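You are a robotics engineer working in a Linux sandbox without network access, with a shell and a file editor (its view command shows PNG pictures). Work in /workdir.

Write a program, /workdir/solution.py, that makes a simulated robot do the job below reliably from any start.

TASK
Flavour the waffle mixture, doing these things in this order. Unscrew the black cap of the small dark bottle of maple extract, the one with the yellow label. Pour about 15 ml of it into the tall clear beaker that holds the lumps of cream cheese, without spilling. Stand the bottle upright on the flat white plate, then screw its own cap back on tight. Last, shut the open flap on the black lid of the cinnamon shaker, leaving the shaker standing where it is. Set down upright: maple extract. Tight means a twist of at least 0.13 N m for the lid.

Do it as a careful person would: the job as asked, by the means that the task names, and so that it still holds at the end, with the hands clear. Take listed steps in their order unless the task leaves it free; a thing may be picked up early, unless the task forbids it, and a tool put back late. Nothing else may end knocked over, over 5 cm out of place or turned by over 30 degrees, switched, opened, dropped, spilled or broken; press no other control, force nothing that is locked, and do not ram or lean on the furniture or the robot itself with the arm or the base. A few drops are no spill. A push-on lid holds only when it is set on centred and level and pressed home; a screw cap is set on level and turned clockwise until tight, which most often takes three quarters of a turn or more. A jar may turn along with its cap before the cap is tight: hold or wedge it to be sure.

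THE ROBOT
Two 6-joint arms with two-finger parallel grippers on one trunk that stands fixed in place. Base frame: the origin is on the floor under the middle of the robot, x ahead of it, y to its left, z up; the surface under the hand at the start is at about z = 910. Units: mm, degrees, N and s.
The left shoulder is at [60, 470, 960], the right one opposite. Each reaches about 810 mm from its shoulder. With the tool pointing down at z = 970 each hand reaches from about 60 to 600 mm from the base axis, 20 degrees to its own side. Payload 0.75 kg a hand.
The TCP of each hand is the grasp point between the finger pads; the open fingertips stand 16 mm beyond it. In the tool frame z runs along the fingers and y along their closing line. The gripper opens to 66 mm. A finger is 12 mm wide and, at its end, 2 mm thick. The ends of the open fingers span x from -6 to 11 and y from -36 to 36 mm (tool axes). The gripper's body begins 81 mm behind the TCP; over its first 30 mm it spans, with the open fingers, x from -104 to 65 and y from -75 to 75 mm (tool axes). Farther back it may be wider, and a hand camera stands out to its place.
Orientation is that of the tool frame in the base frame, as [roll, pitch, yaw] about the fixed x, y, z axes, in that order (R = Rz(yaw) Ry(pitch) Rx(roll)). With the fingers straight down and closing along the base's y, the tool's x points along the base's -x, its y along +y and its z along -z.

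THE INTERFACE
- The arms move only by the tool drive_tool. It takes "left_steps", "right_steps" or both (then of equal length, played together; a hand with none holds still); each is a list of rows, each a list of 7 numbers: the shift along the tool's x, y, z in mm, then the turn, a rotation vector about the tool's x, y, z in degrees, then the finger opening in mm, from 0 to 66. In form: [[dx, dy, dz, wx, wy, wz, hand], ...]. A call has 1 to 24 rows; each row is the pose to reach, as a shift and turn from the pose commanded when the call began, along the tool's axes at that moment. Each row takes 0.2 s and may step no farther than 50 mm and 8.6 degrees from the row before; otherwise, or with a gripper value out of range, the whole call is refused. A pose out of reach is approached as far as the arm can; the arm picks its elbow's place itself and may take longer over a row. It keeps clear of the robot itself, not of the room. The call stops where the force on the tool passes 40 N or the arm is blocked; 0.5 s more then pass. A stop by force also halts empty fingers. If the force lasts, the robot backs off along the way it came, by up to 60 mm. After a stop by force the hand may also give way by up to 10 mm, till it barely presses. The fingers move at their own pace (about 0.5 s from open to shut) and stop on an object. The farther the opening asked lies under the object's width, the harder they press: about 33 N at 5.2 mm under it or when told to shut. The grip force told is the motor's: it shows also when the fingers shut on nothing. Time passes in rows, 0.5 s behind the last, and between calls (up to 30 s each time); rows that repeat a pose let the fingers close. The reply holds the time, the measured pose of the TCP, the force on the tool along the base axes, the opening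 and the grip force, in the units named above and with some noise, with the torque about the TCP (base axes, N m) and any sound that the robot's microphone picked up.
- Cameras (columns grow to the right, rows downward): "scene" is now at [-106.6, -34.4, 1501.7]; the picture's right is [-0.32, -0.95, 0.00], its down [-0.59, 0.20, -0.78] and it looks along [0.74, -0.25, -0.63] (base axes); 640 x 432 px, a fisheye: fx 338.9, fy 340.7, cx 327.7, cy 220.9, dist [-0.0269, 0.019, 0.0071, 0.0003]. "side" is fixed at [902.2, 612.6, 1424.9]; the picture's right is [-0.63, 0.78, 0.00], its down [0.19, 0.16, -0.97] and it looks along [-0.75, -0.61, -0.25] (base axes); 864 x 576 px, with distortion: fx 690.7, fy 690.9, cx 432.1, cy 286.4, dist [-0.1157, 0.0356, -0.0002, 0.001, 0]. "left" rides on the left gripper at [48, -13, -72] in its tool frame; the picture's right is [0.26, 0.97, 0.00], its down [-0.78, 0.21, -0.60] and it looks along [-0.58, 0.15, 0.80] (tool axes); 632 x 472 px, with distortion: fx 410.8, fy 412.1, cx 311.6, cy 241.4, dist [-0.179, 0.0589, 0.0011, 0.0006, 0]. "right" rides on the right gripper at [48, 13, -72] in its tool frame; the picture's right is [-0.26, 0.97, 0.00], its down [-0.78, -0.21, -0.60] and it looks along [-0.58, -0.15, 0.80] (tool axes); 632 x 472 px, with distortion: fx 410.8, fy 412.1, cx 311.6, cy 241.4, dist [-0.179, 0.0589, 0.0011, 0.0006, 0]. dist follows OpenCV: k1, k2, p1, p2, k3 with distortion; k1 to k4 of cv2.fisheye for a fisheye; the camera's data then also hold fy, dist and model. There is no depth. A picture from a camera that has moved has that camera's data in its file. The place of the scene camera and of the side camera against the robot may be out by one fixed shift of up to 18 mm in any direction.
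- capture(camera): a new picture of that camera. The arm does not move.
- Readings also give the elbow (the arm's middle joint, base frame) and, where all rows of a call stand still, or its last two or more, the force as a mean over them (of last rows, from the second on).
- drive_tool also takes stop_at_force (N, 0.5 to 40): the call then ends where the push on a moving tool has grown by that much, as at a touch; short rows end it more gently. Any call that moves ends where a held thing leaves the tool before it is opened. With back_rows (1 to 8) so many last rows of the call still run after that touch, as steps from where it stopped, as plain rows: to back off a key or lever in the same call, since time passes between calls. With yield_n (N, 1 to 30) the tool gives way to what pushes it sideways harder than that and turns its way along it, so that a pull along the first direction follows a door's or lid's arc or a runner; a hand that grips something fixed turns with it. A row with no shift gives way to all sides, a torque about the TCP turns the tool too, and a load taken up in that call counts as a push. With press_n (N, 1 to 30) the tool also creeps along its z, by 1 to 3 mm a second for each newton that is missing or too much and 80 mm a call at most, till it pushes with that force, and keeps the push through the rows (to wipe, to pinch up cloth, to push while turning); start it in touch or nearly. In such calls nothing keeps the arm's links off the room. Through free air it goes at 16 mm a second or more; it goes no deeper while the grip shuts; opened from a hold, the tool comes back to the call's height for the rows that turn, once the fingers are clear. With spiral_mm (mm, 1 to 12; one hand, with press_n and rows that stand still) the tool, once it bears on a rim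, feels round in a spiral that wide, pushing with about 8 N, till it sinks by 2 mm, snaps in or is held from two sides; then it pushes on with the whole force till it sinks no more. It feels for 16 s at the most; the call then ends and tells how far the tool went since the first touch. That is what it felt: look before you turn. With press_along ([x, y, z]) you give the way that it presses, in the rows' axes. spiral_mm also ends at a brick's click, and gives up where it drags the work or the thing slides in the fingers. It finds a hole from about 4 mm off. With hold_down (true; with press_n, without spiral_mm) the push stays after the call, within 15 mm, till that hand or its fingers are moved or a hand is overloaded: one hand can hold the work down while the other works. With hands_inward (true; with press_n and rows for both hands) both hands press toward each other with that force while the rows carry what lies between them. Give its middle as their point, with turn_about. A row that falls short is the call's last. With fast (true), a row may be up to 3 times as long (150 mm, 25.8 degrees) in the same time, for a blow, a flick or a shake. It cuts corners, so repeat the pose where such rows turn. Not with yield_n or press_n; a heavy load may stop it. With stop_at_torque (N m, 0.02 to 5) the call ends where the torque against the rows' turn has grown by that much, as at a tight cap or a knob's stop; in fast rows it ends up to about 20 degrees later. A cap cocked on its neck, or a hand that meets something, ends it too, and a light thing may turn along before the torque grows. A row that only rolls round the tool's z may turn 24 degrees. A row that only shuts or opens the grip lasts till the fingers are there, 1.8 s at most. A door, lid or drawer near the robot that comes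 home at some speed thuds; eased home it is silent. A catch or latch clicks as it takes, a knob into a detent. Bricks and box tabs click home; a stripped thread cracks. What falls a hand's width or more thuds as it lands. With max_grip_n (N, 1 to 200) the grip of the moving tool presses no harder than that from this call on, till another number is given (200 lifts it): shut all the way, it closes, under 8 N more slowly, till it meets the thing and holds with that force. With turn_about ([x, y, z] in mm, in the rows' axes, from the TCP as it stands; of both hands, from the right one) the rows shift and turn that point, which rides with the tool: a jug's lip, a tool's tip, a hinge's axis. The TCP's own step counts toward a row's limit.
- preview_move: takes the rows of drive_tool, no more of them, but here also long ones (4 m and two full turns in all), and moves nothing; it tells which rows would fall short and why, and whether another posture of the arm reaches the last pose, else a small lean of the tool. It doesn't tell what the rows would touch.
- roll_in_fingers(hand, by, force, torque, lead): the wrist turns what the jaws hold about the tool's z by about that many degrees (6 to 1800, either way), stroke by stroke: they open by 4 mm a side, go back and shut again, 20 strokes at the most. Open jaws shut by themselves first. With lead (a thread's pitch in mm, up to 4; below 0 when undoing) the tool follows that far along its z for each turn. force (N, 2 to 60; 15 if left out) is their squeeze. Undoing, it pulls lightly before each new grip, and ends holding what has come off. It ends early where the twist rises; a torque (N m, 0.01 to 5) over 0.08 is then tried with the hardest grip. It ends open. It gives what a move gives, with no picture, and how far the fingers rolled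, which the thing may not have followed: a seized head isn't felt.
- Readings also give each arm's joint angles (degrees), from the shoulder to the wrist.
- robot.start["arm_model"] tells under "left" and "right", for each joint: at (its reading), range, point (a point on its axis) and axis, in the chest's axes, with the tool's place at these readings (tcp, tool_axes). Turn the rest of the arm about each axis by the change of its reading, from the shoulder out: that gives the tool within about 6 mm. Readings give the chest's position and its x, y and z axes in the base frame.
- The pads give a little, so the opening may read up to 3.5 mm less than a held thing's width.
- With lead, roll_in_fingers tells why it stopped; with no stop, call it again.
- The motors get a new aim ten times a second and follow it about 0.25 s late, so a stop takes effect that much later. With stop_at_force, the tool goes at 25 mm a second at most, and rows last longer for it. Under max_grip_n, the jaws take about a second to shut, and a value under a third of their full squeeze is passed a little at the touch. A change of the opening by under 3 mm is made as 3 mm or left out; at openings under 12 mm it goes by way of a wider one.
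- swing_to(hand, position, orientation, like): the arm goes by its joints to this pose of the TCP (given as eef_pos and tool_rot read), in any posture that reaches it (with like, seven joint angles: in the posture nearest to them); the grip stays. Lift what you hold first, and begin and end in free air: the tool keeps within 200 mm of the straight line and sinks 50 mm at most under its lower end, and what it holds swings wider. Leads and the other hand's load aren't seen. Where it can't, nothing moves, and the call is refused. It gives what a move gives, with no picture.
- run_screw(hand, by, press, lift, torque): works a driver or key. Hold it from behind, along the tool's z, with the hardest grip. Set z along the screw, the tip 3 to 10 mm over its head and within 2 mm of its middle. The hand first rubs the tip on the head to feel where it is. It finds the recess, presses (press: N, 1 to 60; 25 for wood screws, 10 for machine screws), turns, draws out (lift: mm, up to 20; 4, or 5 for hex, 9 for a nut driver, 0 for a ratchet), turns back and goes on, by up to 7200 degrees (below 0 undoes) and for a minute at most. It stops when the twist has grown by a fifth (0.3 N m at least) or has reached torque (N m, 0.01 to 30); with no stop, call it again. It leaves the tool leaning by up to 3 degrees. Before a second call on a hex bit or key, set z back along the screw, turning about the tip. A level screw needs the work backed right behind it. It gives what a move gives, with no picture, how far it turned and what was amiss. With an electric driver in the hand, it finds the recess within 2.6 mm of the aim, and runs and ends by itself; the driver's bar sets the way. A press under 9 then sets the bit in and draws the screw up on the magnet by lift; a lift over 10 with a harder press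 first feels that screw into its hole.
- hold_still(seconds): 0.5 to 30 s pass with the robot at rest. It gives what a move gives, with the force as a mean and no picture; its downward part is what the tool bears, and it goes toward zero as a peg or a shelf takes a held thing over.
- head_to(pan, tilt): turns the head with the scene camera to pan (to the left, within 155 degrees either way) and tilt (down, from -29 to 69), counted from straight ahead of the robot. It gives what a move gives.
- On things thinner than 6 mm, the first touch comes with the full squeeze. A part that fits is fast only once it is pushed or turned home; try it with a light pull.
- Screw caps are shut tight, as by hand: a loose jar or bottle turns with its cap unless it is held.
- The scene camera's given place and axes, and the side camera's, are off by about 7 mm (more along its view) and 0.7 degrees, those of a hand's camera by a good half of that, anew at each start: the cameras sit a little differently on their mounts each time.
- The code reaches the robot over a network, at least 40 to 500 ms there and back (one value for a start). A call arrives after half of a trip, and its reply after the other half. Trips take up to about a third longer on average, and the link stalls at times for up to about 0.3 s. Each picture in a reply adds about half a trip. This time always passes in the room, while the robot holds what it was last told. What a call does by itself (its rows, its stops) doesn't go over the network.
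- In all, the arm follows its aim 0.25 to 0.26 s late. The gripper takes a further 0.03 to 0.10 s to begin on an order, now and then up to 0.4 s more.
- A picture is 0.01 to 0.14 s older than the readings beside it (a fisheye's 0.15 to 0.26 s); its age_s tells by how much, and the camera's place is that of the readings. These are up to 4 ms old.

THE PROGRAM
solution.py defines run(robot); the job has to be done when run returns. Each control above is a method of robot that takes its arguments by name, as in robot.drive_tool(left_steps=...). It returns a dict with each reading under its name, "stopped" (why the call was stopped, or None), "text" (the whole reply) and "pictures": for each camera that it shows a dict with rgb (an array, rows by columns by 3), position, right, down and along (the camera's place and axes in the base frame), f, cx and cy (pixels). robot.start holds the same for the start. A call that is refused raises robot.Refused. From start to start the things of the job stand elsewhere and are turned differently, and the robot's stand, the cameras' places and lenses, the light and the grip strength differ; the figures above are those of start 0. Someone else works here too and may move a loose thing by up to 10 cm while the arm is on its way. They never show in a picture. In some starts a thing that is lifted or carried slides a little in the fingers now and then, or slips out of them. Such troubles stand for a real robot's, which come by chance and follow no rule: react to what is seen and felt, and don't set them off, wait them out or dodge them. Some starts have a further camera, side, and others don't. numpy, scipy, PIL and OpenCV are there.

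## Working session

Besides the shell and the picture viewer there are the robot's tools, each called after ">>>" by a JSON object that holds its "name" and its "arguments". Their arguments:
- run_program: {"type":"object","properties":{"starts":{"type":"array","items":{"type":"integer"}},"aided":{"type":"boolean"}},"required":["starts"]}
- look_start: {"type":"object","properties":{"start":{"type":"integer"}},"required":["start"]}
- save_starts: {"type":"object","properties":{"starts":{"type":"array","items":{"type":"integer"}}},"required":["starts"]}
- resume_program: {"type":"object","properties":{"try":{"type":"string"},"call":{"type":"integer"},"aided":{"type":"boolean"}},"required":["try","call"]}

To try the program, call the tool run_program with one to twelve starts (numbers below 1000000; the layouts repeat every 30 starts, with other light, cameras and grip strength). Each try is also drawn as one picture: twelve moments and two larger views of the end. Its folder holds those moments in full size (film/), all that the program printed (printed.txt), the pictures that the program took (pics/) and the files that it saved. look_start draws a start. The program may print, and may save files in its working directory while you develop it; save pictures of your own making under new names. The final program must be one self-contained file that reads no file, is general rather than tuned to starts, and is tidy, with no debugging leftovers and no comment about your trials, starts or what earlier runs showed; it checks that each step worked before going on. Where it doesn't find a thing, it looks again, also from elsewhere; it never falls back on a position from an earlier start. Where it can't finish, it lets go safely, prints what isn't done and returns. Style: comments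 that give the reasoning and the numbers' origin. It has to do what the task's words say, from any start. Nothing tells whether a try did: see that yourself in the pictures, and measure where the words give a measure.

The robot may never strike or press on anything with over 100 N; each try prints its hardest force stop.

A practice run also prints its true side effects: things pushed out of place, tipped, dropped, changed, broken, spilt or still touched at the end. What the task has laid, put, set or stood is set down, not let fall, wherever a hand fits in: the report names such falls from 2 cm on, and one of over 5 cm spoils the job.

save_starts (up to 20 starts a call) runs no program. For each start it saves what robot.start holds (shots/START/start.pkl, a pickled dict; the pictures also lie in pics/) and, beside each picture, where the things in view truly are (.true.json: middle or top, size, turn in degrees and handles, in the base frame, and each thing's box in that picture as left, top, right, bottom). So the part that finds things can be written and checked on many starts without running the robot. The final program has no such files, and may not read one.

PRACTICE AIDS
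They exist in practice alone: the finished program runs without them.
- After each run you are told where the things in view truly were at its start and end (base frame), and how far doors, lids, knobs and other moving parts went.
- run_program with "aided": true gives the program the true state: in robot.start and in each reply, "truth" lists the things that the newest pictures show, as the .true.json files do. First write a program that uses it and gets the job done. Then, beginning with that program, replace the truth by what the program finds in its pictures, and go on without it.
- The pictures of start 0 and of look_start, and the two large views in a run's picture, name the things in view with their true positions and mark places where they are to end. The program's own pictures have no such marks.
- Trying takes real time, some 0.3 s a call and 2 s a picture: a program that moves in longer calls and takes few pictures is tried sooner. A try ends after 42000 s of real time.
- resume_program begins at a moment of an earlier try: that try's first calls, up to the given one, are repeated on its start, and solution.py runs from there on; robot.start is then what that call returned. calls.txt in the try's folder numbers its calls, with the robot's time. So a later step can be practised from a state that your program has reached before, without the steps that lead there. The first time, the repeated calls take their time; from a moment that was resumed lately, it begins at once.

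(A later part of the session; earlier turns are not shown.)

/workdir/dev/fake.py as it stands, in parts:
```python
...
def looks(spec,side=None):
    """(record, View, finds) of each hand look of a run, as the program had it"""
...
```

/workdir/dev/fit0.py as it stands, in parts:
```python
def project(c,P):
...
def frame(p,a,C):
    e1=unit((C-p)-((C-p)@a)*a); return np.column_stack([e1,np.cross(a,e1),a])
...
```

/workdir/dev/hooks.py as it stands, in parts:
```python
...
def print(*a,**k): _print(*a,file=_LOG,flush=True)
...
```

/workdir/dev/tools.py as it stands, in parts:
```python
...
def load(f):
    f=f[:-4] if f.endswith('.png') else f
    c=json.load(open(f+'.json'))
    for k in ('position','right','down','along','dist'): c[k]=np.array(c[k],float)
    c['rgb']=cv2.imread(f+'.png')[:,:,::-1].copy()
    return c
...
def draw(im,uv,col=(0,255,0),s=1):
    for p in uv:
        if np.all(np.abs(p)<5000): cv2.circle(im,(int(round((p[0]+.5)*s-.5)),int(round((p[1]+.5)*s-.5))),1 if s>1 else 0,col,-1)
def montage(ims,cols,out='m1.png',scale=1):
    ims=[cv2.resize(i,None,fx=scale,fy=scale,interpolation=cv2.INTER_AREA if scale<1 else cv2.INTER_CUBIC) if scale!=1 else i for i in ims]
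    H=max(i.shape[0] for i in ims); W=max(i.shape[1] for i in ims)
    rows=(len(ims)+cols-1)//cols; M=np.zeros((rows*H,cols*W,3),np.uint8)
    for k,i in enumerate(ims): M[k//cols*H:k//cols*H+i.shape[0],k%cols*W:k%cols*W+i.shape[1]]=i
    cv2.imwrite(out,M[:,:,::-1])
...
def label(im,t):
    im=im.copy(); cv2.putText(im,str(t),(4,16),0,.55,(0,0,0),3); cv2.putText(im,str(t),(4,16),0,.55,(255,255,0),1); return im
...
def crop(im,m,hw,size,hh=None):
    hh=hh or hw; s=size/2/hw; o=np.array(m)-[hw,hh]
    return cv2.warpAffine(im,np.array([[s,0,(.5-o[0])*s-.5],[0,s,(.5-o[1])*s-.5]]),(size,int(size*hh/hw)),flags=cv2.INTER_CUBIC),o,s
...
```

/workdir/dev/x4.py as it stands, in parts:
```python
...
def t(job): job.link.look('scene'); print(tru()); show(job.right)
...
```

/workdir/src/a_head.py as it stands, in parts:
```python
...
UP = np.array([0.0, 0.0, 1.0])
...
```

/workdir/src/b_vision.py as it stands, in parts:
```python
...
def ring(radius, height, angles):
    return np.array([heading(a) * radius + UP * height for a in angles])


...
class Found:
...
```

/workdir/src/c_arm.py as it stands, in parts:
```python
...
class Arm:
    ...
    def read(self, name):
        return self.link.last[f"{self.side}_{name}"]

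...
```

>>> {"name": "run_program", "arguments": {"starts": [133,134,135,136,137,138,139,150,151,152,153,154], "aided": true}}

```text
start 133: the program ran to its end; ended at 384 s after 314 calls; force stops 0; side effects: spilled 31 ml or g; something was spilt; picture: runs/067_start133/film.png
truly, at the start (base frame, mm): maple extract bottle middle [299.0, -184.0, 955.0], turned 91.0 degrees; mixing beaker middle [370.0, -47.0, 1005.0], turned -70.0 degrees; side plate middle [347.0, -331.0, 920.0], turned 28.0 degrees; cinnamon shaker flap middle [379.0, 130.0, 1055.0], turned to 88.0 degrees (shut 0.0, open 110.0); tongs middle [514.0, -481.0, 925.0], turned -90.0 degrees; lid middle [299.0, -184.0, 995.0], turned 91.0 degrees; cereal bowl middle [564.0, 327.0, 962.0], turned -90.0 degrees; blender beater disc middle [575.0, -567.0, 940.0], turned to -0.0 degrees (shut 0.0, open 360.0); cinnamon shaker cap middle [380.0, 130.0, 1029.0], turned -90.0 degrees; stick blender middle [575.0, -391.0, 940.0], turned -90.0 degrees; blender button middle [575.0, -282.0, 969.0], slid to -0.0 (shut 0.0, open 3.0); cinnamon shaker middle [380.0, 130.0, 972.0], turned -90.0 degrees; left gadget drawer middle [447.0, -343.0, 758.0], slid to 0.0 (shut 0.0, open 360.0)
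truly, at the end (base frame, mm): maple extract bottle middle [352.0, -326.0, 962.0], turned -81.0 degrees; mixing beaker middle [370.0, -47.0, 1005.0], turned -70.0 degrees; side plate middle [347.0, -331.0, 920.0], turned 27.0 degrees; cinnamon shaker flap middle [366.0, 130.0, 1041.0], turned to -0.0 degrees (shut 0.0, open 110.0); lid middle [352.0, -326.0, 1002.0], turned -22.0 degrees; tongs middle [514.0, -481.0, 925.0], turned -90.0 degrees; cereal bowl middle [564.0, 327.0, 962.0], turned -90.0 degrees; blender beater disc middle [575.0, -567.0, 940.0], turned to -0.0 degrees (shut 0.0, open 360.0); cinnamon shaker cap middle [380.0, 130.0, 1029.0], turned -90.0 degrees; stick blender middle [575.0, -391.0, 940.0], turned -90.0 degrees; blender button middle [575.0, -282.0, 969.0], slid to -0.0 (shut 0.0, open 3.0); cinnamon shaker middle [380.0, 130.0, 972.0], turned -90.0 degrees
truly, parts that move: cinnamon shaker flap turns from 0 (shut) to 110 (open) degrees: 88 at the start, -0 to 88 on the way, -0 at the end; blender beater disc turns from 0 (shut) to 360 (open) degrees: -0 at the start, -0 to -0 on the way, -0 at the end; blender button slides from 0 (shut) to 3 (open) mm: -0 at the start, -0 to -0 on the way, -0 at the end; left gadget drawer slides from 0 (shut) to 360 (open) mm: 0 at the start, 0 to 0 on the way, 0 at the end; cutlery drawer slides from 0 (shut) to 360 (open) mm: 0 at the start, 0 to 0 on the way, 0 at the end; right gadget drawer slides from 0 (shut) to 360 (open) mm: 0 at the start, 0 to 0 on the way, 0 at the end

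start 134: the program ran to its end; ended at 530 s after 340 calls; force stops 1, the hardest at 40 N; side effects: spilled 21 ml or g; something was spilt; picture: runs/067_start134/film.png
truly, at the start (base frame, mm): maple extract bottle middle [419.0, -144.0, 955.0], turned -23.0 degrees; mixing beaker middle [382.0, 33.0, 1005.0], turned -138.0 degrees; side plate middle [400.0, -334.0, 920.0], turned -30.0 degrees; cinnamon shaker flap middle [429.0, 180.0, 1055.0], turned to 88.0 degrees (shut 0.0, open 110.0); cinnamon shaker cap middle [430.0, 180.0, 1029.0], turned -90.0 degrees; tongs middle [564.0, -431.0, 925.0], turned -90.0 degrees; cinnamon shaker middle [430.0, 180.0, 972.0], turned -90.0 degrees; lid middle [419.0, -144.0, 995.0], turned -23.0 degrees; cereal bowl middle [614.0, 377.0, 962.0], turned -90.0 degrees; stick blender middle [625.0, -341.0, 940.0], turned -90.0 degrees; blender button middle [625.0, -232.0, 969.0], slid to -0.0 (shut 0.0, open 3.0)
truly, at the end (base frame, mm): maple extract bottle middle [398.0, -330.0, 962.0], turned 39.0 degrees; mixing beaker middle [382.0, 33.0, 1005.0], turned -138.0 degrees; side plate middle [400.0, -334.0, 920.0], turned -30.0 degrees; cinnamon shaker flap middle [416.0, 180.0, 1041.0], turned to -0.0 degrees (shut 0.0, open 110.0); lid middle [398.0, -330.0, 1002.0], turned 104.0 degrees; cinnamon shaker cap middle [430.0, 180.0, 1029.0], turned -90.0 degrees; tongs middle [564.0, -431.0, 925.0], turned -90.0 degrees; cinnamon shaker middle [430.0, 180.0, 972.0], turned -90.0 degrees; cereal bowl middle [614.0, 377.0, 962.0], turned -90.0 degrees; stick blender middle [625.0, -341.0, 940.0], turned -90.0 degrees; blender button middle [625.0, -232.0, 969.0], slid to -0.0 (shut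 0.0, open 3.0)
truly, parts that move: cinnamon shaker flap turns from 0 (shut) to 110 (open) degrees: 88 at the start, -0 to 88 on the way, -0 at the end; blender button slides from 0 (shut) to 3 (open) mm: -0 at the start, -0 to -0 on the way, -0 at the end; left gadget drawer slides from 0 (shut) to 360 (open) mm: 0 at the start, 0 to 0 on the way, 0 at the end; right gadget drawer slides from 0 (shut) to 360 (open) mm: 0 at the start, 0 to 0 on the way, 0 at the end; cutlery drawer slides from 0 (shut) to 360 (open) mm: 0 at the start, 0 to 0 on the way, 0 at the end

start 135: the program ran to its end; ended at 488 s after 380 calls; force stops 2, the hardest at 40 N; side effects: spilled 31 ml or g; something was spilt; picture: runs/067_start135/film.png
truly, at the start (base frame, mm): maple extract bottle middle [540.0, -167.0, 955.0], turned 131.0 degrees; mixing beaker middle [403.0, -79.0, 1005.0], turned 164.0 degrees; side plate middle [460.0, -373.0, 920.0], turned -148.0 degrees; cinnamon shaker flap middle [479.0, 80.0, 1055.0], turned to 88.0 degrees (shut 0.0, open 110.0); tongs middle [614.0, -531.0, 925.0], turned -90.0 degrees; lid middle [540.0, -167.0, 995.0], turned 131.0 degrees; blender button middle [675.0, -332.0, 969.0], slid to -0.0 (shut 0.0, open 3.0); cinnamon shaker cap middle [480.0, 80.0, 1029.0], turned -90.0 degrees; stick blender middle [675.0, -441.0, 940.0], turned -90.0 degrees
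truly, at the end (base frame, mm): maple extract bottle middle [473.0, -378.0, 962.0], turned 154.0 degrees; mixing beaker middle [403.0, -79.0, 1005.0], turned 164.0 degrees; side plate middle [460.0, -373.0, 920.0], turned -148.0 degrees; cinnamon shaker flap middle [466.0, 80.0, 1041.0], turned to -0.0 degrees (shut 0.0, open 110.0); lid middle [473.0, -378.0, 1002.0], turned -143.0 degrees; tongs middle [614.0, -531.0, 925.0], turned -90.0 degrees; cinnamon shaker cap middle [480.0, 80.0, 1029.0], turned -90.0 degrees
truly, parts that move: cinnamon shaker flap turns from 0 (shut) to 110 (open) degrees: 88 at the start, -0 to 88 on the way, -0 at the end; blender button slides from 0 (shut) to 3 (open) mm: -0 at the start, -0 to -0 on the way, -0 at the end; left gadget drawer slides from 0 (shut) to 360 (open) mm: 0 at the start, 0 to 0 on the way, 0 at the end; right gadget drawer slides from 0 (shut) to 360 (open) mm: 0 at the start, 0 to 0 on the way, 0 at the end; cutlery drawer slides from 0 (shut) to 360 (open) mm: 0 at the start, 0 to 0 on the way, 0 at the end

start 136: the program ran to its end; ended at 545 s after 348 calls; force stops 0; side effects: spilled 24 ml or g; something was spilt; picture: runs/067_start136/film.png
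truly, at the start (base frame, mm): maple extract bottle middle [457.0, -51.0, 955.0], turned -75.0 degrees; mixing beaker middle [410.0, 200.0, 1005.0], turned 118.0 degrees; side plate middle [402.0, -225.0, 920.0], turned 35.0 degrees; cinnamon shaker flap middle [429.0, 330.0, 1055.0], turned to 88.0 degrees (shut 0.0, open 110.0); cinnamon shaker cap middle [430.0, 330.0, 1029.0], turned -90.0 degrees; cinnamon shaker middle [430.0, 330.0, 972.0], turned -90.0 degrees; cream cheese slice middle [423.0, 207.0, 971.0]; cream cheese lump middle [412.0, 197.0, 939.0]; cereal bowl middle [614.0, 527.0, 962.0], turned -90.0 degrees; blender beater disc middle [625.0, -367.0, 940.0], turned to -0.0 degrees (shut 0.0, open 360.0); tongs middle [564.0, -281.0, 925.0], turned -90.0 degrees
truly, at the end (base frame, mm): maple extract bottle middle [400.0, -222.0, 962.0], turned 81.0 degrees; mixing beaker middle [410.0, 200.0, 1005.0], turned 118.0 degrees; side plate middle [402.0, -225.0, 920.0], turned 35.0 degrees; cinnamon shaker flap middle [416.0, 330.0, 1041.0], turned to -0.0 degrees (shut 0.0, open 110.0); cinnamon shaker cap middle [430.0, 330.0, 1029.0], turned -90.0 degrees; cinnamon shaker middle [430.0, 330.0, 972.0], turned -90.0 degrees; lid middle [400.0, -222.0, 1002.0], turned 143.0 degrees; cream cheese slice middle [423.0, 207.0, 971.0]; cream cheese lump middle [412.0, 197.0, 939.0]; cereal bowl middle [614.0, 527.0, 962.0], turned -90.0 degrees; blender beater disc middle [625.0, -367.0, 940.0], turned to -0.0 degrees (shut 0.0, open 360.0); tongs middle [564.0, -281.0, 925.0], turned -90.0 degrees
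truly, parts that move: cinnamon shaker flap turns from 0 (shut) to 110 (open) degrees: 88 at the start, -0 to 88 on the way, -0 at the end; blender beater disc turns from 0 (shut) to 360 (open) degrees: -0 at the start, -0 to -0 on the way, -0 at the end; blender button slides from 0 (shut) to 3 (open) mm: -0 at the start, -0 to -0 on the way, -0 at the end; left gadget drawer slides from 0 (shut) to 360 (open) mm: 0 at the start, 0 to 0 on the way, 0 at the end; right gadget drawer slides from 0 (shut) to 360 (open) mm: 0 at the start, 0 to 0 on the way, 0 at the end; cutlery drawer slides from 0 (shut) to 360 (open) mm: 0 at the start, 0 to 0 on the way, 0 at the end

start 137: the program ran to its end; ended at 441 s after 312 calls; force stops 1, the hardest at 40 N; side effects: spilled 29 ml or g; something was spilt; picture: runs/067_start137/film.png
truly, at the start (base frame, mm): maple extract bottle middle [313.0, -133.0, 955.0], turned 116.0 degrees; mixing beaker middle [428.0, -2.0, 1005.0], turned -163.0 degrees; side plate middle [434.0, -389.0, 920.0], turned -98.0 degrees; cinnamon shaker flap middle [429.0, 130.0, 1055.0], turned to 88.0 degrees (shut 0.0, open 110.0); tongs middle [564.0, -481.0, 925.0], turned -90.0 degrees; lid middle [313.0, -133.0, 995.0], turned 116.0 degrees; cinnamon shaker cap middle [430.0, 130.0, 1029.0], turned -90.0 degrees; cereal bowl middle [614.0, 327.0, 962.0], turned -90.0 degrees; blender beater disc middle [625.0, -567.0, 940.0], turned to -0.0 degrees (shut 0.0, open 360.0); cinnamon shaker middle [430.0, 130.0, 972.0], turned -90.0 degrees; stick blender middle [625.0, -391.0, 940.0], turned -90.0 degrees
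truly, at the end (base frame, mm): maple extract bottle middle [434.0, -385.0, 962.0], turned 78.0 degrees; mixing beaker middle [428.0, -2.0, 1005.0], turned -163.0 degrees; side plate middle [434.0, -389.0, 920.0], turned -98.0 degrees; cinnamon shaker flap middle [416.0, 130.0, 1041.0], turned to -0.0 degrees (shut 0.0, open 110.0); lid middle [434.0, -385.0, 1002.0], turned 141.0 degrees; tongs middle [564.0, -481.0, 925.0], turned -90.0 degrees; cinnamon shaker cap middle [430.0, 130.0, 1029.0], turned -90.0 degrees; cereal bowl middle [614.0, 327.0, 962.0], turned -90.0 degrees; blender beater disc middle [625.0, -567.0, 940.0], turned to -0.0 degrees (shut 0.0, open 360.0); cinnamon shaker middle [430.0, 130.0, 972.0], turned -90.0 degrees; stick blender middle [625.0, -391.0, 940.0], turned -90.0 degrees
truly, parts that move: cinnamon shaker flap turns from 0 (shut) to 110 (open) degrees: 88 at the start, -0 to 88 on the way, -0 at the end; blender beater disc turns from 0 (shut) to 360 (open) degrees: -0 at the start, -0 to -0 on the way, -0 at the end; left gadget drawer slides from 0 (shut) to 360 (open) mm: 0 at the start, 0 to 0 on the way, 0 at the end; cutlery drawer slides from 0 (shut) to 360 (open) mm: 0 at the start, 0 to 0 on the way, 0 at the end; right gadget drawer slides from 0 (shut) to 360 (open) mm: 0 at the start, 0 to 0 on the way, 0 at the end; blender button slides from 0 (shut) to 3 (open) mm: -0 at the start, -0 to -0 on the way, -0 at the end

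start 138: the program ran to its end; ended at 584 s after 426 calls; force stops 0; side effects: spilled 36 ml or g; something was spilt; picture: runs/067_start138/film.png
truly, at the start (base frame, mm): maple extract bottle middle [278.0, -71.0, 955.0], turned 92.0 degrees; mixing beaker middle [416.0, 4.0, 1005.0], turned -69.0 degrees; side plate middle [379.0, -323.0, 920.0], turned -84.0 degrees; cinnamon shaker flap middle [379.0, 180.0, 1055.0], turned to 88.0 degrees (shut 0.0, open 110.0); tongs middle [514.0, -431.0, 925.0], turned -90.0 degrees; cinnamon shaker cap middle [380.0, 180.0, 1029.0], turned -90.0 degrees; cereal bowl middle [564.0, 377.0, 962.0], turned -90.0 degrees; cinnamon shaker middle [380.0, 180.0, 972.0], turned -90.0 degrees; stick blender middle [575.0, -341.0, 940.0], turned -90.0 degrees; blender button middle [575.0, -232.0, 969.0], slid to -0.0 (shut 0.0, open 3.0); lid middle [278.0, -71.0, 995.0], turned 92.0 degrees
truly, at the end (base frame, mm): maple extract bottle middle [381.0, -316.0, 962.0], turned -154.0 degrees; mixing beaker middle [416.0, 4.0, 1005.0], turned -69.0 degrees; side plate middle [379.0, -323.0, 920.0], turned -84.0 degrees; cinnamon shaker flap middle [366.0, 180.0, 1041.0], turned to -0.0 degrees (shut 0.0, open 110.0); lid middle [381.0, -316.0, 1002.0], turned -98.0 degrees; tongs middle [514.0, -431.0, 925.0], turned -90.0 degrees; cinnamon shaker cap middle [380.0, 180.0, 1029.0], turned -90.0 degrees; cereal bowl middle [564.0, 377.0, 962.0], turned -90.0 degrees; cinnamon shaker middle [380.0, 180.0, 972.0], turned -90.0 degrees; stick blender middle [575.0, -341.0, 940.0], turned -90.0 degrees; blender button middle [575.0, -232.0, 969.0], slid to -0.0 (shut 0.0, open 3.0)
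truly, parts that move: cinnamon shaker flap turns from 0 (shut) to 110 (open) degrees: 88 at the start, -0 to 88 on the way, -0 at the end; blender button slides from 0 (shut) to 3 (open) mm: -0 at the start, -0 to -0 on the way, -0 at the end; left gadget drawer slides from 0 (shut) to 360 (open) mm: 0 at the start, 0 to 0 on the way, 0 at the end; cutlery drawer slides from 0 (shut) to 360 (open) mm: 0 at the start, 0 to 0 on the way, 0 at the end; right gadget drawer slides from 0 (shut) to 360 (open) mm: 0 at the start, 0 to 0 on the way, 0 at the end; blender beater disc turns from 0 (shut) to 360 (open) degrees: -0 at the start, -0 to -0 on the way, -0 at the end

start 139: the program ran to its end; ended at 491 s after 340 calls; force stops 2, the hardest at 40 N; side effects: spilled 28 ml or g; something was spilt; picture: runs/067_start139/film.png
truly, at the start (base frame, mm): maple extract bottle middle [420.0, 98.0, 955.0], turned -37.0 degrees; mixing beaker middle [544.0, 172.0, 1005.0], turned 51.0 degrees; side plate middle [485.0, -251.0, 920.0], turned -15.0 degrees; cinnamon shaker flap middle [529.0, 330.0, 1055.0], turned to 88.0 degrees (shut 0.0, open 110.0); cinnamon shaker cap middle [530.0, 330.0, 1029.0], turned -90.0 degrees; cinnamon shaker middle [530.0, 330.0, 972.0], turned -90.0 degrees; lid middle [420.0, 98.0, 995.0], turned -37.0 degrees; cream cheese slice middle [555.0, 163.0, 971.0]; cream cheese lump middle [542.0, 169.0, 939.0]
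truly, at the end (base frame, mm): maple extract bottle middle [481.0, -249.0, 962.0], turned 30.0 degrees; mixing beaker middle [544.0, 172.0, 1005.0], turned 51.0 degrees; side plate middle [485.0, -251.0, 920.0], turned -15.0 degrees; cinnamon shaker flap middle [516.0, 330.0, 1041.0], turned to -0.0 degrees (shut 0.0, open 110.0); cinnamon shaker cap middle [530.0, 330.0, 1029.0], turned -90.0 degrees; cinnamon shaker middle [530.0, 330.0, 972.0], turned -90.0 degrees; lid middle [481.0, -249.0, 1002.0], turned 97.0 degrees; cream cheese slice middle [555.0, 163.0, 971.0]; cream cheese lump middle [542.0, 169.0, 939.0]
truly, parts that move: cinnamon shaker flap turns from 0 (shut) to 110 (open) degrees: 88 at the start, -0 to 88 on the way, -0 at the end; blender button slides from 0 (shut) to 3 (open) mm: -0 at the start, -0 to -0 on the way, -0 at the end; left gadget drawer slides from 0 (shut) to 360 (open) mm: 0 at the start, 0 to 0 on the way, 0 at the end; cutlery drawer slides from 0 (shut) to 360 (open) mm: 0 at the start, 0 to 0 on the way, 0 at the end; right gadget drawer slides from 0 (shut) to 360 (open) mm: 0 at the start, 0 to 0 on the way, 0 at the end; blender beater disc turns from 0 (shut) to 360 (open) degrees: -0 at the start, -0 to -0 on the way, -0 at the end

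start 150: the program ran to its end; ended at 498 s after 377 calls; force stops 1, the hardest at 40 N; side effects: spilled 30 ml or g; something was spilt; picture: runs/067_start150/film.png
truly, at the start (base frame, mm): maple extract bottle middle [473.0, -79.0, 955.0], turned -17.0 degrees; mixing beaker middle [375.0, 64.0, 1005.0], turned -117.0 degrees; side plate middle [350.0, -232.0, 920.0], turned 100.0 degrees; cinnamon shaker flap middle [379.0, 180.0, 1055.0], turned to 88.0 degrees (shut 0.0, open 110.0); tongs middle [514.0, -431.0, 925.0], turned -90.0 degrees; cinnamon shaker cap middle [380.0, 180.0, 1029.0], turned -90.0 degrees; cereal bowl middle [564.0, 377.0, 962.0], turned -90.0 degrees; cinnamon shaker middle [380.0, 180.0, 972.0], turned -90.0 degrees; stick blender middle [575.0, -341.0, 940.0], turned -90.0 degrees; blender button middle [575.0, -232.0, 969.0], slid to -0.0 (shut 0.0, open 3.0); cream cheese slice middle [363.0, 70.0, 971.0]
truly, at the end (base frame, mm): maple extract bottle middle [351.0, -232.0, 962.0], turned -22.0 degrees; mixing beaker middle [375.0, 64.0, 1005.0], turned -117.0 degrees; side plate middle [350.0, -232.0, 920.0], turned 100.0 degrees; cinnamon shaker flap middle [366.0, 180.0, 1041.0], turned to -0.0 degrees (shut 0.0, open 110.0); lid middle [351.0, -232.0, 1002.0], turned 46.0 degrees; tongs middle [514.0, -431.0, 925.0], turned -90.0 degrees; cinnamon shaker cap middle [380.0, 180.0, 1029.0], turned -90.0 degrees; cereal bowl middle [564.0, 377.0, 962.0], turned -90.0 degrees; cinnamon shaker middle [380.0, 180.0, 972.0], turned -90.0 degrees; stick blender middle [575.0, -341.0, 940.0], turned -90.0 degrees; blender button middle [575.0, -232.0, 969.0], slid to -0.0 (shut 0.0, open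 3.0); cream cheese slice middle [363.0, 70.0, 971.0]; paper towel middle [640.0, -638.0, 911.0], its own corners [[503.0, -568.0, 911.0], [508.0, -718.0, 911.0], [777.0, -708.0, 911.0], [772.0, -558.0, 911.0]], 100% lying open
truly, parts that move: cinnamon shaker flap turns from 0 (shut) to 110 (open) degrees: 88 at the start, -0 to 88 on the way, -0 at the end; blender button slides from 0 (shut) to 3 (open) mm: -0 at the start, -0 to -0 on the way, -0 at the end; left gadget drawer slides from 0 (shut) to 360 (open) mm: 0 at the start, 0 to 0 on the way, 0 at the end; cutlery drawer slides from 0 (shut) to 360 (open) mm: 0 at the start, 0 to 0 on the way, 0 at the end; right gadget drawer slides from 0 (shut) to 360 (open) mm: 0 at the start, 0 to 0 on the way, 0 at the end

start 151: the program ran to its end; ended at 466 s after 365 calls; force stops 1, the hardest at 40 N; side effects: spilled 27 ml or g; something was spilt; picture: runs/067_start151/film.png
truly, at the start (base frame, mm): maple extract bottle middle [551.0, -137.0, 955.0], turned 64.0 degrees; mixing beaker middle [419.0, -100.0, 1005.0], turned 9.0 degrees; side plate middle [445.0, -391.0, 920.0], turned 161.0 degrees; cinnamon shaker flap middle [479.0, 80.0, 1055.0], turned to 88.0 degrees (shut 0.0, open 110.0); tongs middle [614.0, -531.0, 925.0], turned -90.0 degrees; cream cheese slice middle [421.0, -115.0, 971.0]; blender button middle [675.0, -332.0, 969.0], slid to -0.0 (shut 0.0, open 3.0); stick blender middle [675.0, -441.0, 940.0], turned -90.0 degrees; cream cheese lump middle [415.0, -101.0, 939.0]; lid middle [551.0, -137.0, 995.0], turned 64.0 degrees
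truly, at the end (base frame, mm): maple extract bottle middle [447.0, -395.0, 962.0], turned 136.0 degrees; mixing beaker middle [419.0, -100.0, 1005.0], turned 9.0 degrees; side plate middle [445.0, -391.0, 920.0], turned 160.0 degrees; cinnamon shaker flap middle [468.0, 78.0, 1041.0], turned to -0.0 degrees (shut 0.0, open 110.0); lid middle [447.0, -395.0, 1002.0], turned -149.0 degrees; tongs middle [614.0, -531.0, 925.0], turned -90.0 degrees; cream cheese slice middle [421.0, -115.0, 971.0]; cream cheese lump middle [415.0, -101.0, 939.0]
truly, parts that move: cinnamon shaker flap turns from 0 (shut) to 110 (open) degrees: 88 at the start, -0 to 88 on the way, -0 at the end; blender button slides from 0 (shut) to 3 (open) mm: -0 at the start, -0 to -0 on the way, -0 at the end; left gadget drawer slides from 0 (shut) to 360 (open) mm: 0 at the start, 0 to 0 on the way, 0 at the end; right gadget drawer slides from 0 (shut) to 360 (open) mm: 0 at the start, 0 to 0 on the way, 0 at the end; cutlery drawer slides from 0 (shut) to 360 (open) mm: 0 at the start, 0 to 0 on the way, 0 at the end

start 152: the program ran to its end; ended at 499 s after 340 calls; force stops 0; side effects: spilled 25 ml or g; something was spilt; picture: runs/067_start152/film.png
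truly, at the start (base frame, mm): maple extract bottle middle [265.0, -144.0, 955.0], turned -91.0 degrees; mixing beaker middle [316.0, 0.0, 1005.0], turned 110.0 degrees; side plate middle [335.0, -310.0, 920.0], turned -104.0 degrees; cinnamon shaker flap middle [379.0, 180.0, 1055.0], turned to 88.0 degrees (shut 0.0, open 110.0); tongs middle [514.0, -431.0, 925.0], turned -90.0 degrees; cinnamon shaker cap middle [380.0, 180.0, 1029.0], turned -90.0 degrees; cereal bowl middle [564.0, 377.0, 962.0], turned -90.0 degrees; cinnamon shaker middle [380.0, 180.0, 972.0], turned -90.0 degrees; lid middle [265.0, -144.0, 995.0], turned -91.0 degrees; stick blender middle [575.0, -341.0, 940.0], turned -90.0 degrees; blender button middle [575.0, -232.0, 969.0], slid to -0.0 (shut 0.0, open 3.0)
truly, at the end (base frame, mm): maple extract bottle middle [338.0, -305.0, 962.0], turned 45.0 degrees; mixing beaker middle [316.0, 0.0, 1005.0], turned 110.0 degrees; side plate middle [335.0, -310.0, 920.0], turned -104.0 degrees; cinnamon shaker flap middle [366.0, 180.0, 1041.0], turned to -0.0 degrees (shut 0.0, open 110.0); lid middle [338.0, -305.0, 1002.0], turned 110.0 degrees; cinnamon shaker cap middle [380.0, 180.0, 1029.0], turned -90.0 degrees; tongs middle [514.0, -431.0, 925.0], turned -90.0 degrees; cereal bowl middle [564.0, 377.0, 962.0], turned -90.0 degrees; cinnamon shaker middle [380.0, 180.0, 972.0], turned -90.0 degrees; stick blender middle [575.0, -341.0, 940.0], turned -90.0 degrees; blender button middle [575.0, -232.0, 969.0], slid to -0.0 (shut 0.0, open 3.0)
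truly, parts that move: cinnamon shaker flap turns from 0 (shut) to 110 (open) degrees: 88 at the start, -0 to 88 on the way, -0 at the end; blender button slides from 0 (shut) to 3 (open) mm: -0 at the start, -0 to -0 on the way, -0 at the end; left gadget drawer slides from 0 (shut) to 360 (open) mm: 0 at the start, 0 to 0 on the way, 0 at the end; cutlery drawer slides from 0 (shut) to 360 (open) mm: 0 at the start, 0 to 0 on the way, 0 at the end; right gadget drawer slides from 0 (shut) to 360 (open) mm: 0 at the start, 0 to 0 on the way, 0 at the end; blender beater disc turns from 0 (shut) to 360 (open) degrees: -0 at the start, -0 to -0 on the way, -0 at the end

start 153: the program ran to its end; ended at 780 s after 529 calls; force stops 2, the hardest at 40 N; side effects: spilled 30 ml or g; something was spilt; picture: runs/067_start153/film.png
truly, at the start (base frame, mm): maple extract bottle middle [457.0, 2.0, 955.0], turned 72.0 degrees; mixing beaker middle [496.0, 120.0, 1005.0], turned 5.0 degrees; side plate middle [385.0, -221.0, 920.0], turned 52.0 degrees; cinnamon shaker flap middle [429.0, 230.0, 1055.0], turned to 88.0 degrees (shut 0.0, open 110.0); cinnamon shaker cap middle [430.0, 230.0, 1029.0], turned -90.0 degrees; cinnamon shaker middle [430.0, 230.0, 972.0], turned -90.0 degrees; tongs middle [564.0, -381.0, 925.0], turned -90.0 degrees; cereal bowl middle [614.0, 427.0, 962.0], turned -90.0 degrees
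truly, at the end (base frame, mm): maple extract bottle middle [390.0, -221.0, 962.0], turned -124.0 degrees; mixing beaker middle [496.0, 120.0, 1005.0], turned 5.0 degrees; side plate middle [385.0, -221.0, 920.0], turned 51.0 degrees; cinnamon shaker flap middle [416.0, 230.0, 1041.0], turned to -0.0 degrees (shut 0.0, open 110.0); cinnamon shaker cap middle [430.0, 230.0, 1029.0], turned -90.0 degrees; lid middle [390.0, -221.0, 1002.0], turned -70.0 degrees; cinnamon shaker middle [430.0, 230.0, 972.0], turned -90.0 degrees; cereal bowl middle [614.0, 427.0, 962.0], turned -90.0 degrees; tongs middle [564.0, -381.0, 925.0], turned -90.0 degrees
truly, parts that move: cinnamon shaker flap turns from 0 (shut) to 110 (open) degrees: 88 at the start, -0 to 88 on the way, -0 at the end; blender button slides from 0 (shut) to 3 (open) mm: -0 at the start, -0 to -0 on the way, -0 at the end; left gadget drawer slides from 0 (shut) to 360 (open) mm: 0 at the start, 0 to 0 on the way, 0 at the end; cutlery drawer slides from 0 (shut) to 360 (open) mm: 0 at the start, 0 to 0 on the way, 0 at the end; right gadget drawer slides from 0 (shut) to 360 (open) mm: 0 at the start, 0 to 0 on the way, 0 at the end

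start 154: the program ran to its end; ended at 409 s after 324 calls; force stops 0; side effects: spilled 30 ml or g; something was spilt; picture: runs/067_start154/film.png
truly, at the start (base frame, mm): maple extract bottle middle [296.0, -269.0, 955.0], turned 83.0 degrees; mixing beaker middle [340.0, -63.0, 1005.0], turned -180.0 degrees; side plate middle [345.0, -424.0, 920.0], turned -66.0 degrees; cinnamon shaker flap middle [379.0, 130.0, 1055.0], turned to 88.0 degrees (shut 0.0, open 110.0); lid middle [296.0, -269.0, 995.0], turned 83.0 degrees; tongs middle [514.0, -481.0, 925.0], turned -90.0 degrees; cereal bowl middle [564.0, 327.0, 962.0], turned -90.0 degrees; blender beater disc middle [575.0, -567.0, 940.0], turned to -0.0 degrees (shut 0.0, open 360.0); cinnamon shaker cap middle [380.0, 130.0, 1029.0], turned -90.0 degrees; stick blender middle [575.0, -391.0, 940.0], turned -90.0 degrees; blender button middle [575.0, -282.0, 969.0], slid to -0.0 (shut 0.0, open 3.0); cinnamon shaker middle [380.0, 130.0, 972.0], turned -90.0 degrees; left gadget drawer middle [447.0, -343.0, 758.0], slid to 0.0 (shut 0.0, open 360.0)
truly, at the end (base frame, mm): maple extract bottle middle [348.0, -422.0, 962.0], turned -146.0 degrees; mixing beaker middle [340.0, -63.0, 1005.0], turned -180.0 degrees; side plate middle [345.0, -424.0, 920.0], turned -67.0 degrees; cinnamon shaker flap middle [366.0, 130.0, 1041.0], turned to -0.0 degrees (shut 0.0, open 110.0); lid middle [348.0, -422.0, 1002.0], turned -82.0 degrees; tongs middle [514.0, -481.0, 925.0], turned -90.0 degrees; cereal bowl middle [564.0, 327.0, 962.0], turned -90.0 degrees; blender beater disc middle [575.0, -567.0, 940.0], turned to -0.0 degrees (shut 0.0, open 360.0); cinnamon shaker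 cap middle [380.0, 130.0, 1029.0], turned -90.0 degrees; stick blender middle [575.0, -391.0, 940.0], turned -90.0 degrees; blender button middle [575.0, -282.0, 969.0], slid to -0.0 (shut 0.0, open 3.0); cinnamon shaker middle [380.0, 130.0, 972.0], turned -90.0 degrees; left gadget drawer middle [447.0, -343.0, 758.0], slid to 0.0 (shut 0.0, open 360.0)
truly, parts that move: cinnamon shaker flap turns from 0 (shut) to 110 (open) degrees: 88 at the start, -0 to 88 on the way, -0 at the end; blender beater disc turns from 0 (shut) to 360 (open) degrees: -0 at the start, -0 to -0 on the way, -0 at the end; blender button slides from 0 (shut) to 3 (open) mm: -0 at the start, -0 to -0 on the way, -0 at the end; left gadget drawer slides from 0 (shut) to 360 (open) mm: 0 at the start, 0 to 0 on the way, 0 at the end; cutlery drawer slides from 0 (shut) to 360 (open) mm: 0 at the start, 0 to 0 on the way, 0 at the end; right gadget drawer slides from 0 (shut) to 360 (open) mm: 0 at the start, 0 to 0 on the way, 0 at the end
```

```bash
cd /workdir; cat > dev/dose.py <<'E'
import sys,re,glob
for run in sorted(glob.glob(f'/workdir/runs/{int(sys.argv[1]):03d}_start*')):
    L=open(run+'/log.txt').read().split('\n'); out=[]
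    for l in L:
        m=re.match(r'\s+tip \d+ t \S+ tilt (\S+).* t(\d+)',l)
        if m: out.append(['%s/%s'%(m[1],m[2])])
        m=re.match(r'\s+band \d+ \[(.*)\] mean (\S+) seen (\S+)',l)
        if m: out[-1].append('%s,%s'%(m[1].split()[0],m[2]))
    print(run[-3:],' '.join(o[0]+':'+';'.join(o[1:]) for o in out if o[1:]!=['0.,0.0']))
E
python3 dev/dose.py 67; python3 dev/sum.py 67 | cut -c1-260
```

```text
133 77.7/80:0.,0.2 80.4/83:0.,1.7 82.0/84:2.8,5.7 83.0/85:4.5,6.9 84.1/87:4.8,7.4
134 80.6/80:0.,0.2 83.3/83:0.,2.0 84.3/84:0.,2.6 85.5/85:0.2,5.3 86.4/86:2.5,6.6 87.4/87:1.,6.6 88.5/88:0.8,7.2 89.7/89:2.5,7.4 90.7/90:5.5,8.6 91.7/91:6.5,7.8
135 82.9/79:0.,0.1 85.1/81:0.,1.0 87.1/83:0.,0.8 89.0/85:0.,4.6 89.8/86:5.,7.3 91.1/87:7.2,8.1
136 77.9/83:0.,0.8 79.8/85:0.,0.7 81.5/86:0.,4.0 82.2/87:0.,4.2 83.5/88:4.,7.1 84.8/90:6.,7.4
137 77.8/80:0.,0.1 80.3/82:0.,2.5 81.1/83:0.,3.8 82.5/84:0.,5.9 83.4/85:1.2,6.9 84.5/86:6.2,8.4 85.5/87:7.2,8.2
138 75.5/78:0.,0.7 77.1/79:0.,1.8 78.7/81:0.,2.2 79.7/82:0.,3.2 80.9/83:3.,6.8 82.2/84:7.,7.7
139 83.1/82:0.,1.4 84.9/84:0.,1.9 86.7/86:0.,3.9 87.2/86:5.5,7.0 89.1/88:5.2,7.2
150 78.0/77:0.,0.1 80.3/79:0.,1.4 82.2/81:0.,0.6 83.8/83:0.,3.2 84.7/84:1.8,5.7 85.9/85:2.2,7.2 86.6/86:4.8,7.8 88.2/87:7.,7.8
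151 77.2/80:0.,0.5 78.9/82:0.,1.6 80.5/84:0.,2.7 82.0/85:0.,3.7 83.0/86:2.,5.8 84.2/87:6.2,7.4 85.4/88:7.,8.3
152 83.7/80:0.,0.2 85.9/83:0.,0.8 87.7/85:0.,2.2 88.9/86:0.,2.8 89.8/87:2.5,6.1 91.4/88:3.2,6.5 92.2/89:6.8,7.9
153 80.5/80:0.,0.1 83.1/82:0.,1.8 84.8/84:0.,1.2 86.5/86:4.5,6.8 87.6/87:6.,7.6
154 80.5/81:0.,0.5 82.6/83:0.,1.6 84.3/85:0.,3.9 85.2/86:4.5,6.5 86.4/87:7.2,7.9
067_start133 | (90,0,45,45.0) | (90,0,45,45.0) | slid-4.2 | slid-1.6 | hc16.0 | stood 910.2 | slid-5.3 | stood 920.5 | hc16.0 | sd16.0 | sd17.2 | hc17.1 | true15.0 | mouth err [ 2.3 -0.7] | > 311 heard: click | TURN 264 | landings 1 | low {'CAPPED': 0.33, 'LAB
067_start134 | (90,0,0,45.0) | (90,0,0,45.0) | (90,0,0,45.0) | slid-3.2 | slid0.4 | hc16.0 | stood 910.1 | slid-1.9 | stood 919.3 | hc15.7 | sd20.1 | sd20.1 | hc15.7 | true14.4 | mouth err [ 0.7 -0.6] | STOP 304 stopped in row 6 (right hand): the force on the 
067_start135 | (75,30,0,45.0) | (75,30,0,45.0) | (75,30,0,45.0) | slid-0.3 | stood 909.5 | (90,0,0,45.0) | (90,0,0,45.0) | slid-5.1 | slid0.5 | hc16.0 | stood 909.8 | slid-5.0 | stood 921.6 | hc18.3 | sd20.6 | sd20.2 | hc17.9 | true16.7 | mouth err [ 0.6 -0.2]
067_start136 | (75,0,0,45.0) | (75,0,0,45.0) | (75,0,0,45.0) | slid1.2 | stood 908.9 | (90,0,0,45.0) | (90,0,0,45.0) | slid-3.1 | slid-1.3 | hc16.0 | stood 910.0 | slid-3.9 | stood 920.1 | hc16.4 | sd18.7 | sd19.0 | hc16.7 | true12.9 | mouth err [-0.6 -0.6] | 
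067_start137 | (90,0,-45,45.0) | (90,0,-45,45.0) | slid1.2 | slid-5.3 | hc16.0 | stood 909.8 | slid-1.3 | stood 919.6 | hc18.1 | sd20.1 | sd22.1 | hc20.1 | true18.6 | mouth err [ 0.1 -1.2] | STOP 262 stopped in row 6 (right hand): the force on the tool passed 
067_start138 | (75,15,0,45.0) | (75,15,0,45.0) | slid-0.3 | stood 910.1 | (90,0,0,45.0) | (90,0,0,45.0) | (90,0,0,45.0) | slid-3.8 | slid0.1 | hc16.0 | stood 910.3 | slid-1.4 | stood 920.8 | hc15.4 | sd17.8 | sd22.3 | hc19.8 | sd22.3 | hc19.9 | true19.1 | mout
067_start139 | (50,0,0,45.0) | (50,0,0,45.0) | slid-0.3 | stood 910.0 | (90,0,0,45.0) | (90,0,0,45.0) | (90,0,0,45.0) | slid-3.2 | slid-0.9 | hc16.0 | stood 910.0 | slid-1.6 | stood 919.3 | hc15.7 | sd18.8 | sd18.7 | hc15.6 | true12.5 | mouth err [-0.3 -0.6] |
067_start150 | (75,0,0,45.0) | (75,0,0,45.0) | STOP 22 stopped in row 6 (right hand): the held thing left the tool; the commanded pose is now the measured one | (90,0,0,45.0) | (90,0,0,45.0) | slid-6.0 | slid0.6 | hc16.0 | stood 911.5 | slid-3.3 | stood 920.5 
067_start151 | (62,60,0,45.0) | (62,60,0,45.0) | (62,60,0,45.0) | slid0.3 | stood 908.3 | (90,0,0,45.0) | (90,0,0,45.0) | (90,0,0,45.0) | slid-6.4 | slid10.0 | hc16.0 | stood 909.6 | slid-3.8 | stood 920.2 | hc15.6 | sd19.2 | sd18.8 | hc15.2 | true12.9 | mouth
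067_start152 | (62,0,0,45.0) | (62,0,0,45.0) | slid0.2 | stood 906.4 | (90,0,0,45.0) | (90,0,0,45.0) | slid0.7 | slid-5.4 | hc16.0 | stood 909.5 | slid-4.9 | stood 920.5 | hc15.5 | sd16.5 | sd17.0 | hc16.0 | true16.8 | mouth err [ 1.7 -2.6] | > 337 heard: clic
067_start153 | (50,0,0,45.0) | (50,0,0,45.0) | STOP 21 stopped in row 6 (right hand): the held thing left the tool; the commanded pose is now the measured one | STOP 49 stopped in row 7 (right hand): the held thing left the tool; the commanded pose is now the 
067_start154 | (90,0,0,45.0) | (90,0,0,45.0) | (90,0,0,45.0) | slid0.9 | slid-4.4 | hc16.0 | stood 909.4 | slid2.0 | stood 916.0 | hc16.1 | sd18.3 | sd20.1 | hc18.0 | true12.7 | mouth err [0.7 0.3] | > 321 heard: click | TURN 266 | landings 2 | low {'CAPPED': 
```

```bash
cd /workdir; cat dev/fake.py; cat dev/tools.py | head -60
```

```text
import sys,pickle; sys.path.insert(0,'/workdir/dev')
from tools import *
import glob as _g
def source(): return ''.join(open(f).read() for f in sorted(_g.glob('/workdir/src/[a-z]_*.py')))
exec(source())
np.set_printoptions(precision=1,suppress=True,linewidth=200)
class Fake:
    def __init__(s,n): s.start=pickle.load(open(f'/workdir/shots/{n}/start.pkl','rb'))
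def shots(run,side):
    """(call number, View, tcp, axes, gap) of each hand picture that a find used"""
    run=_g.glob(f'/workdir/runs/{run}*')[0]; C,F=pickle.load(open(run+'/log.pkl','rb'))
    for f in pics(run,side):
        c=load(f); p0,R0=handpose(c,side)
        def pose(r): return np.array(r[side+'_eef_pos']),Rotation.from_euler('xyz',r[side+'_tool_rot'],degrees=True).as_matrix(),r[side+'_finger_gap']
        ns=sorted({x[0][0] for x in F if x[0][1]==side})
        cand=[(n,pose([r for m,_,r in C if m<n][-1])) for n in ns if any(m<n for m,_,_ in C)]
        n,(p,R,g)=min(cand,key=lambda x:norm(x[1][0]-p0)+100*norm(x[1][1]-R0))
        if norm(p-p0)<5: yield n,View(c),p,R,g,f

def looks(spec,side=None):
    """(record, View, finds) of each hand look of a run, as the program had it"""
    a=spec.split('s'); run=_g.glob(f'/workdir/runs/{int(a[0]):03d}_start'+(a[1] if len(a)>1 else '*'))[0]
    C,F=pickle.load(open(run+'/log.pkl','rb')); L=pickle.load(open(run+'/looks.pkl','rb'))
    for sd in [side] if side else ['right','left']:
        fs=pics(run,sd); k=0
        for l in [l for l in L if l['side']==sd]:
            while norm(np.array(json.load(open(fs[k][:-4]+'.json'))['position'])-l['pos'])>.11: k+=1
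            v=View(load(fs[k])); k+=1; v.eye,v.axes=l['eye'],l['vaxes']; v.hide_fingers(l['tcp'],l['axes'],l['gap'])
            yield l,v,[f for f in F if f[0][0]==l['n']]
import json,glob,os,cv2,numpy as np,pickle
def load(f):
    f=f[:-4] if f.endswith('.png') else f
    c=json.load(open(f+'.json'))
    for k in ('position','right','down','along','dist'): c[k]=np.array(c[k],float)
    c['rgb']=cv2.imread(f+'.png')[:,:,::-1].copy()
    return c
def proj(c,P):
    P=np.atleast_2d(P)-c['position']; x,y,z=P@c['right'],P@c['down'],P@c['along']
    k=c['dist']
    if c['model']=='fisheye':
        r=np.hypot(x,y); t=np.arctan2(r,z); d=t*(1+k[0]*t**2+k[1]*t**4+k[2]*t**6+k[3]*t**8)/np.maximum(r,1e-9); a,b=x*d,y*d
    else:
        x,y=x/z,y/z; r=x*x+y*y; g=1+k[0]*r+k[1]*r*r+k[4]*r**3
        a=x*g+2*k[2]*x*y+k[3]*(r+2*x*x); b=y*g+k[2]*(r+2*y*y)+2*k[3]*x*y
    return np.stack([c['f']*a+c['cx'],c['fy']*b+c['cy']],-1)
def circle(c,r,n=48):
    t=np.linspace(0,2*np.pi,n); return np.array(c)+r*np.stack([np.cos(t),np.sin(t),0*t],1)
def draw(im,uv,col=(0,255,0),s=1):
    for p in uv:
        if np.all(np.abs(p)<5000): cv2.circle(im,(int(round((p[0]+.5)*s-.5)),int(round((p[1]+.5)*s-.5))),1 if s>1 else 0,col,-1)
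def montage(ims,cols,out='m1.png',scale=1):
    ims=[cv2.resize(i,None,fx=scale,fy=scale,interpolation=cv2.INTER_AREA if scale<1 else cv2.INTER_CUBIC) if scale!=1 else i for i in ims]
    H=max(i.shape[0] for i in ims); W=max(i.shape[1] for i in ims)
    rows=(len(ims)+cols-1)//cols; M=np.zeros((rows*H,cols*W,3),np.uint8)
    for k,i in enumerate(ims): M[k//cols*H:k//cols*H+i.shape[0],k%cols*W:k%cols*W+i.shape[1]]=i
    cv2.imwrite(out,M[:,:,::-1])
def lastrun(k=-1): return sorted(glob.glob('/workdir/runs/*'),key=lambda p:int(os.path.basename(p).split('_')[0]))[k]
def pics(run,cam='*'): return [f for f in sorted(glob.glob(f'{run}/pics/*_{cam}.png'),key=lambda p:int(os.path.basename(p).split('_')[0])) if not os.path.basename(f).startswith('000')]
def label(im,t):
    im=im.copy(); cv2.putText(im,str(t),(4,16),0,.55,(0,0,0),3); cv2.putText(im,str(t),(4,16),0,.55,(255,255,0),1); return im
def truths(s):
    T={}
    for f in glob.glob(f'/workdir/shots/{s}/pics/*.true.json'):
        for t in json.load(open(f))['things']: T[t['name']]=t
    return T
def crop(im,m,hw,size,hh=None):
    hh=hh or hw; s=size/2/hw; o=np.array(m)-[hw,hh]
    return cv2.warpAffine(im,np.array([[s,0,(.5-o[0])*s-.5],[0,s,(.5-o[1])*s-.5]]),(size,int(size*hh/hw)),flags=cv2.INTER_CUBIC),o,s
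def overlay(v,shape,f,size=500,gamma=1,dots=True,pad=10):
    fr=v.frame(f.foot,f.axis); X,N,K=shape.outline(*(fr@(v.eye-f.foot))[::2]); uv,n=v.lay(f.foot+X@fr,N@fr)
    st=v.edges(uv,n,K,1.6); u=np.clip(uv,[-50,-50],[700,520])
    m=(u.max(0)+u.min(0))/2; hw=np.ptp(u,axis=0).max()/2+pad
    im,o,s=crop(((np.asarray(v.camera['rgb'])/255.)**gamma*255).astype(np.uint8),m,hw,size)
    if dots:
        draw(im,(uv-o)[st>.4],(0,255,0),max(s,1.01)); draw(im,(uv-o)[st<=.4],(255,0,0),max(s,1.01)); draw(im,(uv-o)[np.isnan(st)],(0,100,255),max(s,1.01))
    return label(im,'%.2f'%f.score)
def handpose(c,side):
    # tool pose from the camera's nominal mounting
    s=1 if side=='right' else -1
    A=np.array([[-.26*s,.966,0],[-.776,-.208*s,-.596],[-.576,-.154*s,.803]]); U,_,V=np.linalg.svd(A); A=U@V
    R=np.array([c['right'],c['down'],c['along']]).T@A
    return c['position']-R@np.array([48,13*s,-72.]),R
```

```bash
cd /workdir; cat > dev/pourpics.py <<'E'
"""pictures of the pour of a run: (views, beaker, tilts)"""
exec(open('/workdir/dev/fake.py').read())
import re
def pour_views(spec):
    a=spec.split('s'); run=_g.glob(f'/workdir/runs/{int(a[0]):03d}_start'+a[1])[0]
    txt=open(run+'/log.txt').read()
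    bands=[int(n) for n in re.findall(r'band (\d+) ',txt)]
    tilts=[float(t) for t in re.findall(r'tip \d+ t \S+ tilt (\S+)',txt)]
    C,F=pickle.load(open(run+'/log.pkl','rb'))
    f0=[f for f in F if f[1]=='BEAKER' and f[0][0]<bands[0]][-1]
    beaker=Found(f0[3],f0[4],f0[5])
    vs=[v for l,v,fs in looks(spec,'right') if l['n']==f0[0][0] or l['n'] in bands]
    return vs,beaker,tilts
if __name__=='__main__':
    ims=[]; N=int(sys.argv[2]) if len(sys.argv)>2 else 8
    for spec in sys.argv[1].split(','):
        vs,b,tilts=pour_views(spec); v0=vs[0]
        m=v0.project(b.foot+UP*20); 
        wall=np.array([ring(34,h,range(-65,66,5)) for h in (10,34)]); wall=b.foot+wall@v0.frame(b.foot,b.axis)
        sel=[0]+list(range(len(vs)))[-(N-1):]
        for k in sel:
            im,o,s=crop(vs[k].camera['rgb'],m,125,400,95)
            if k==0: draw(im,v0.project(wall).reshape(-1,2)-o,(0,255,0),s)
            ims.append(label(im,f'{spec} {tilts[k-1] if k else ""}'))
    montage(ims,4,'/workdir/m1.png')
E
python3 dev/pourpics.py 67s134,67s150 8
```

```text
(no output)
```

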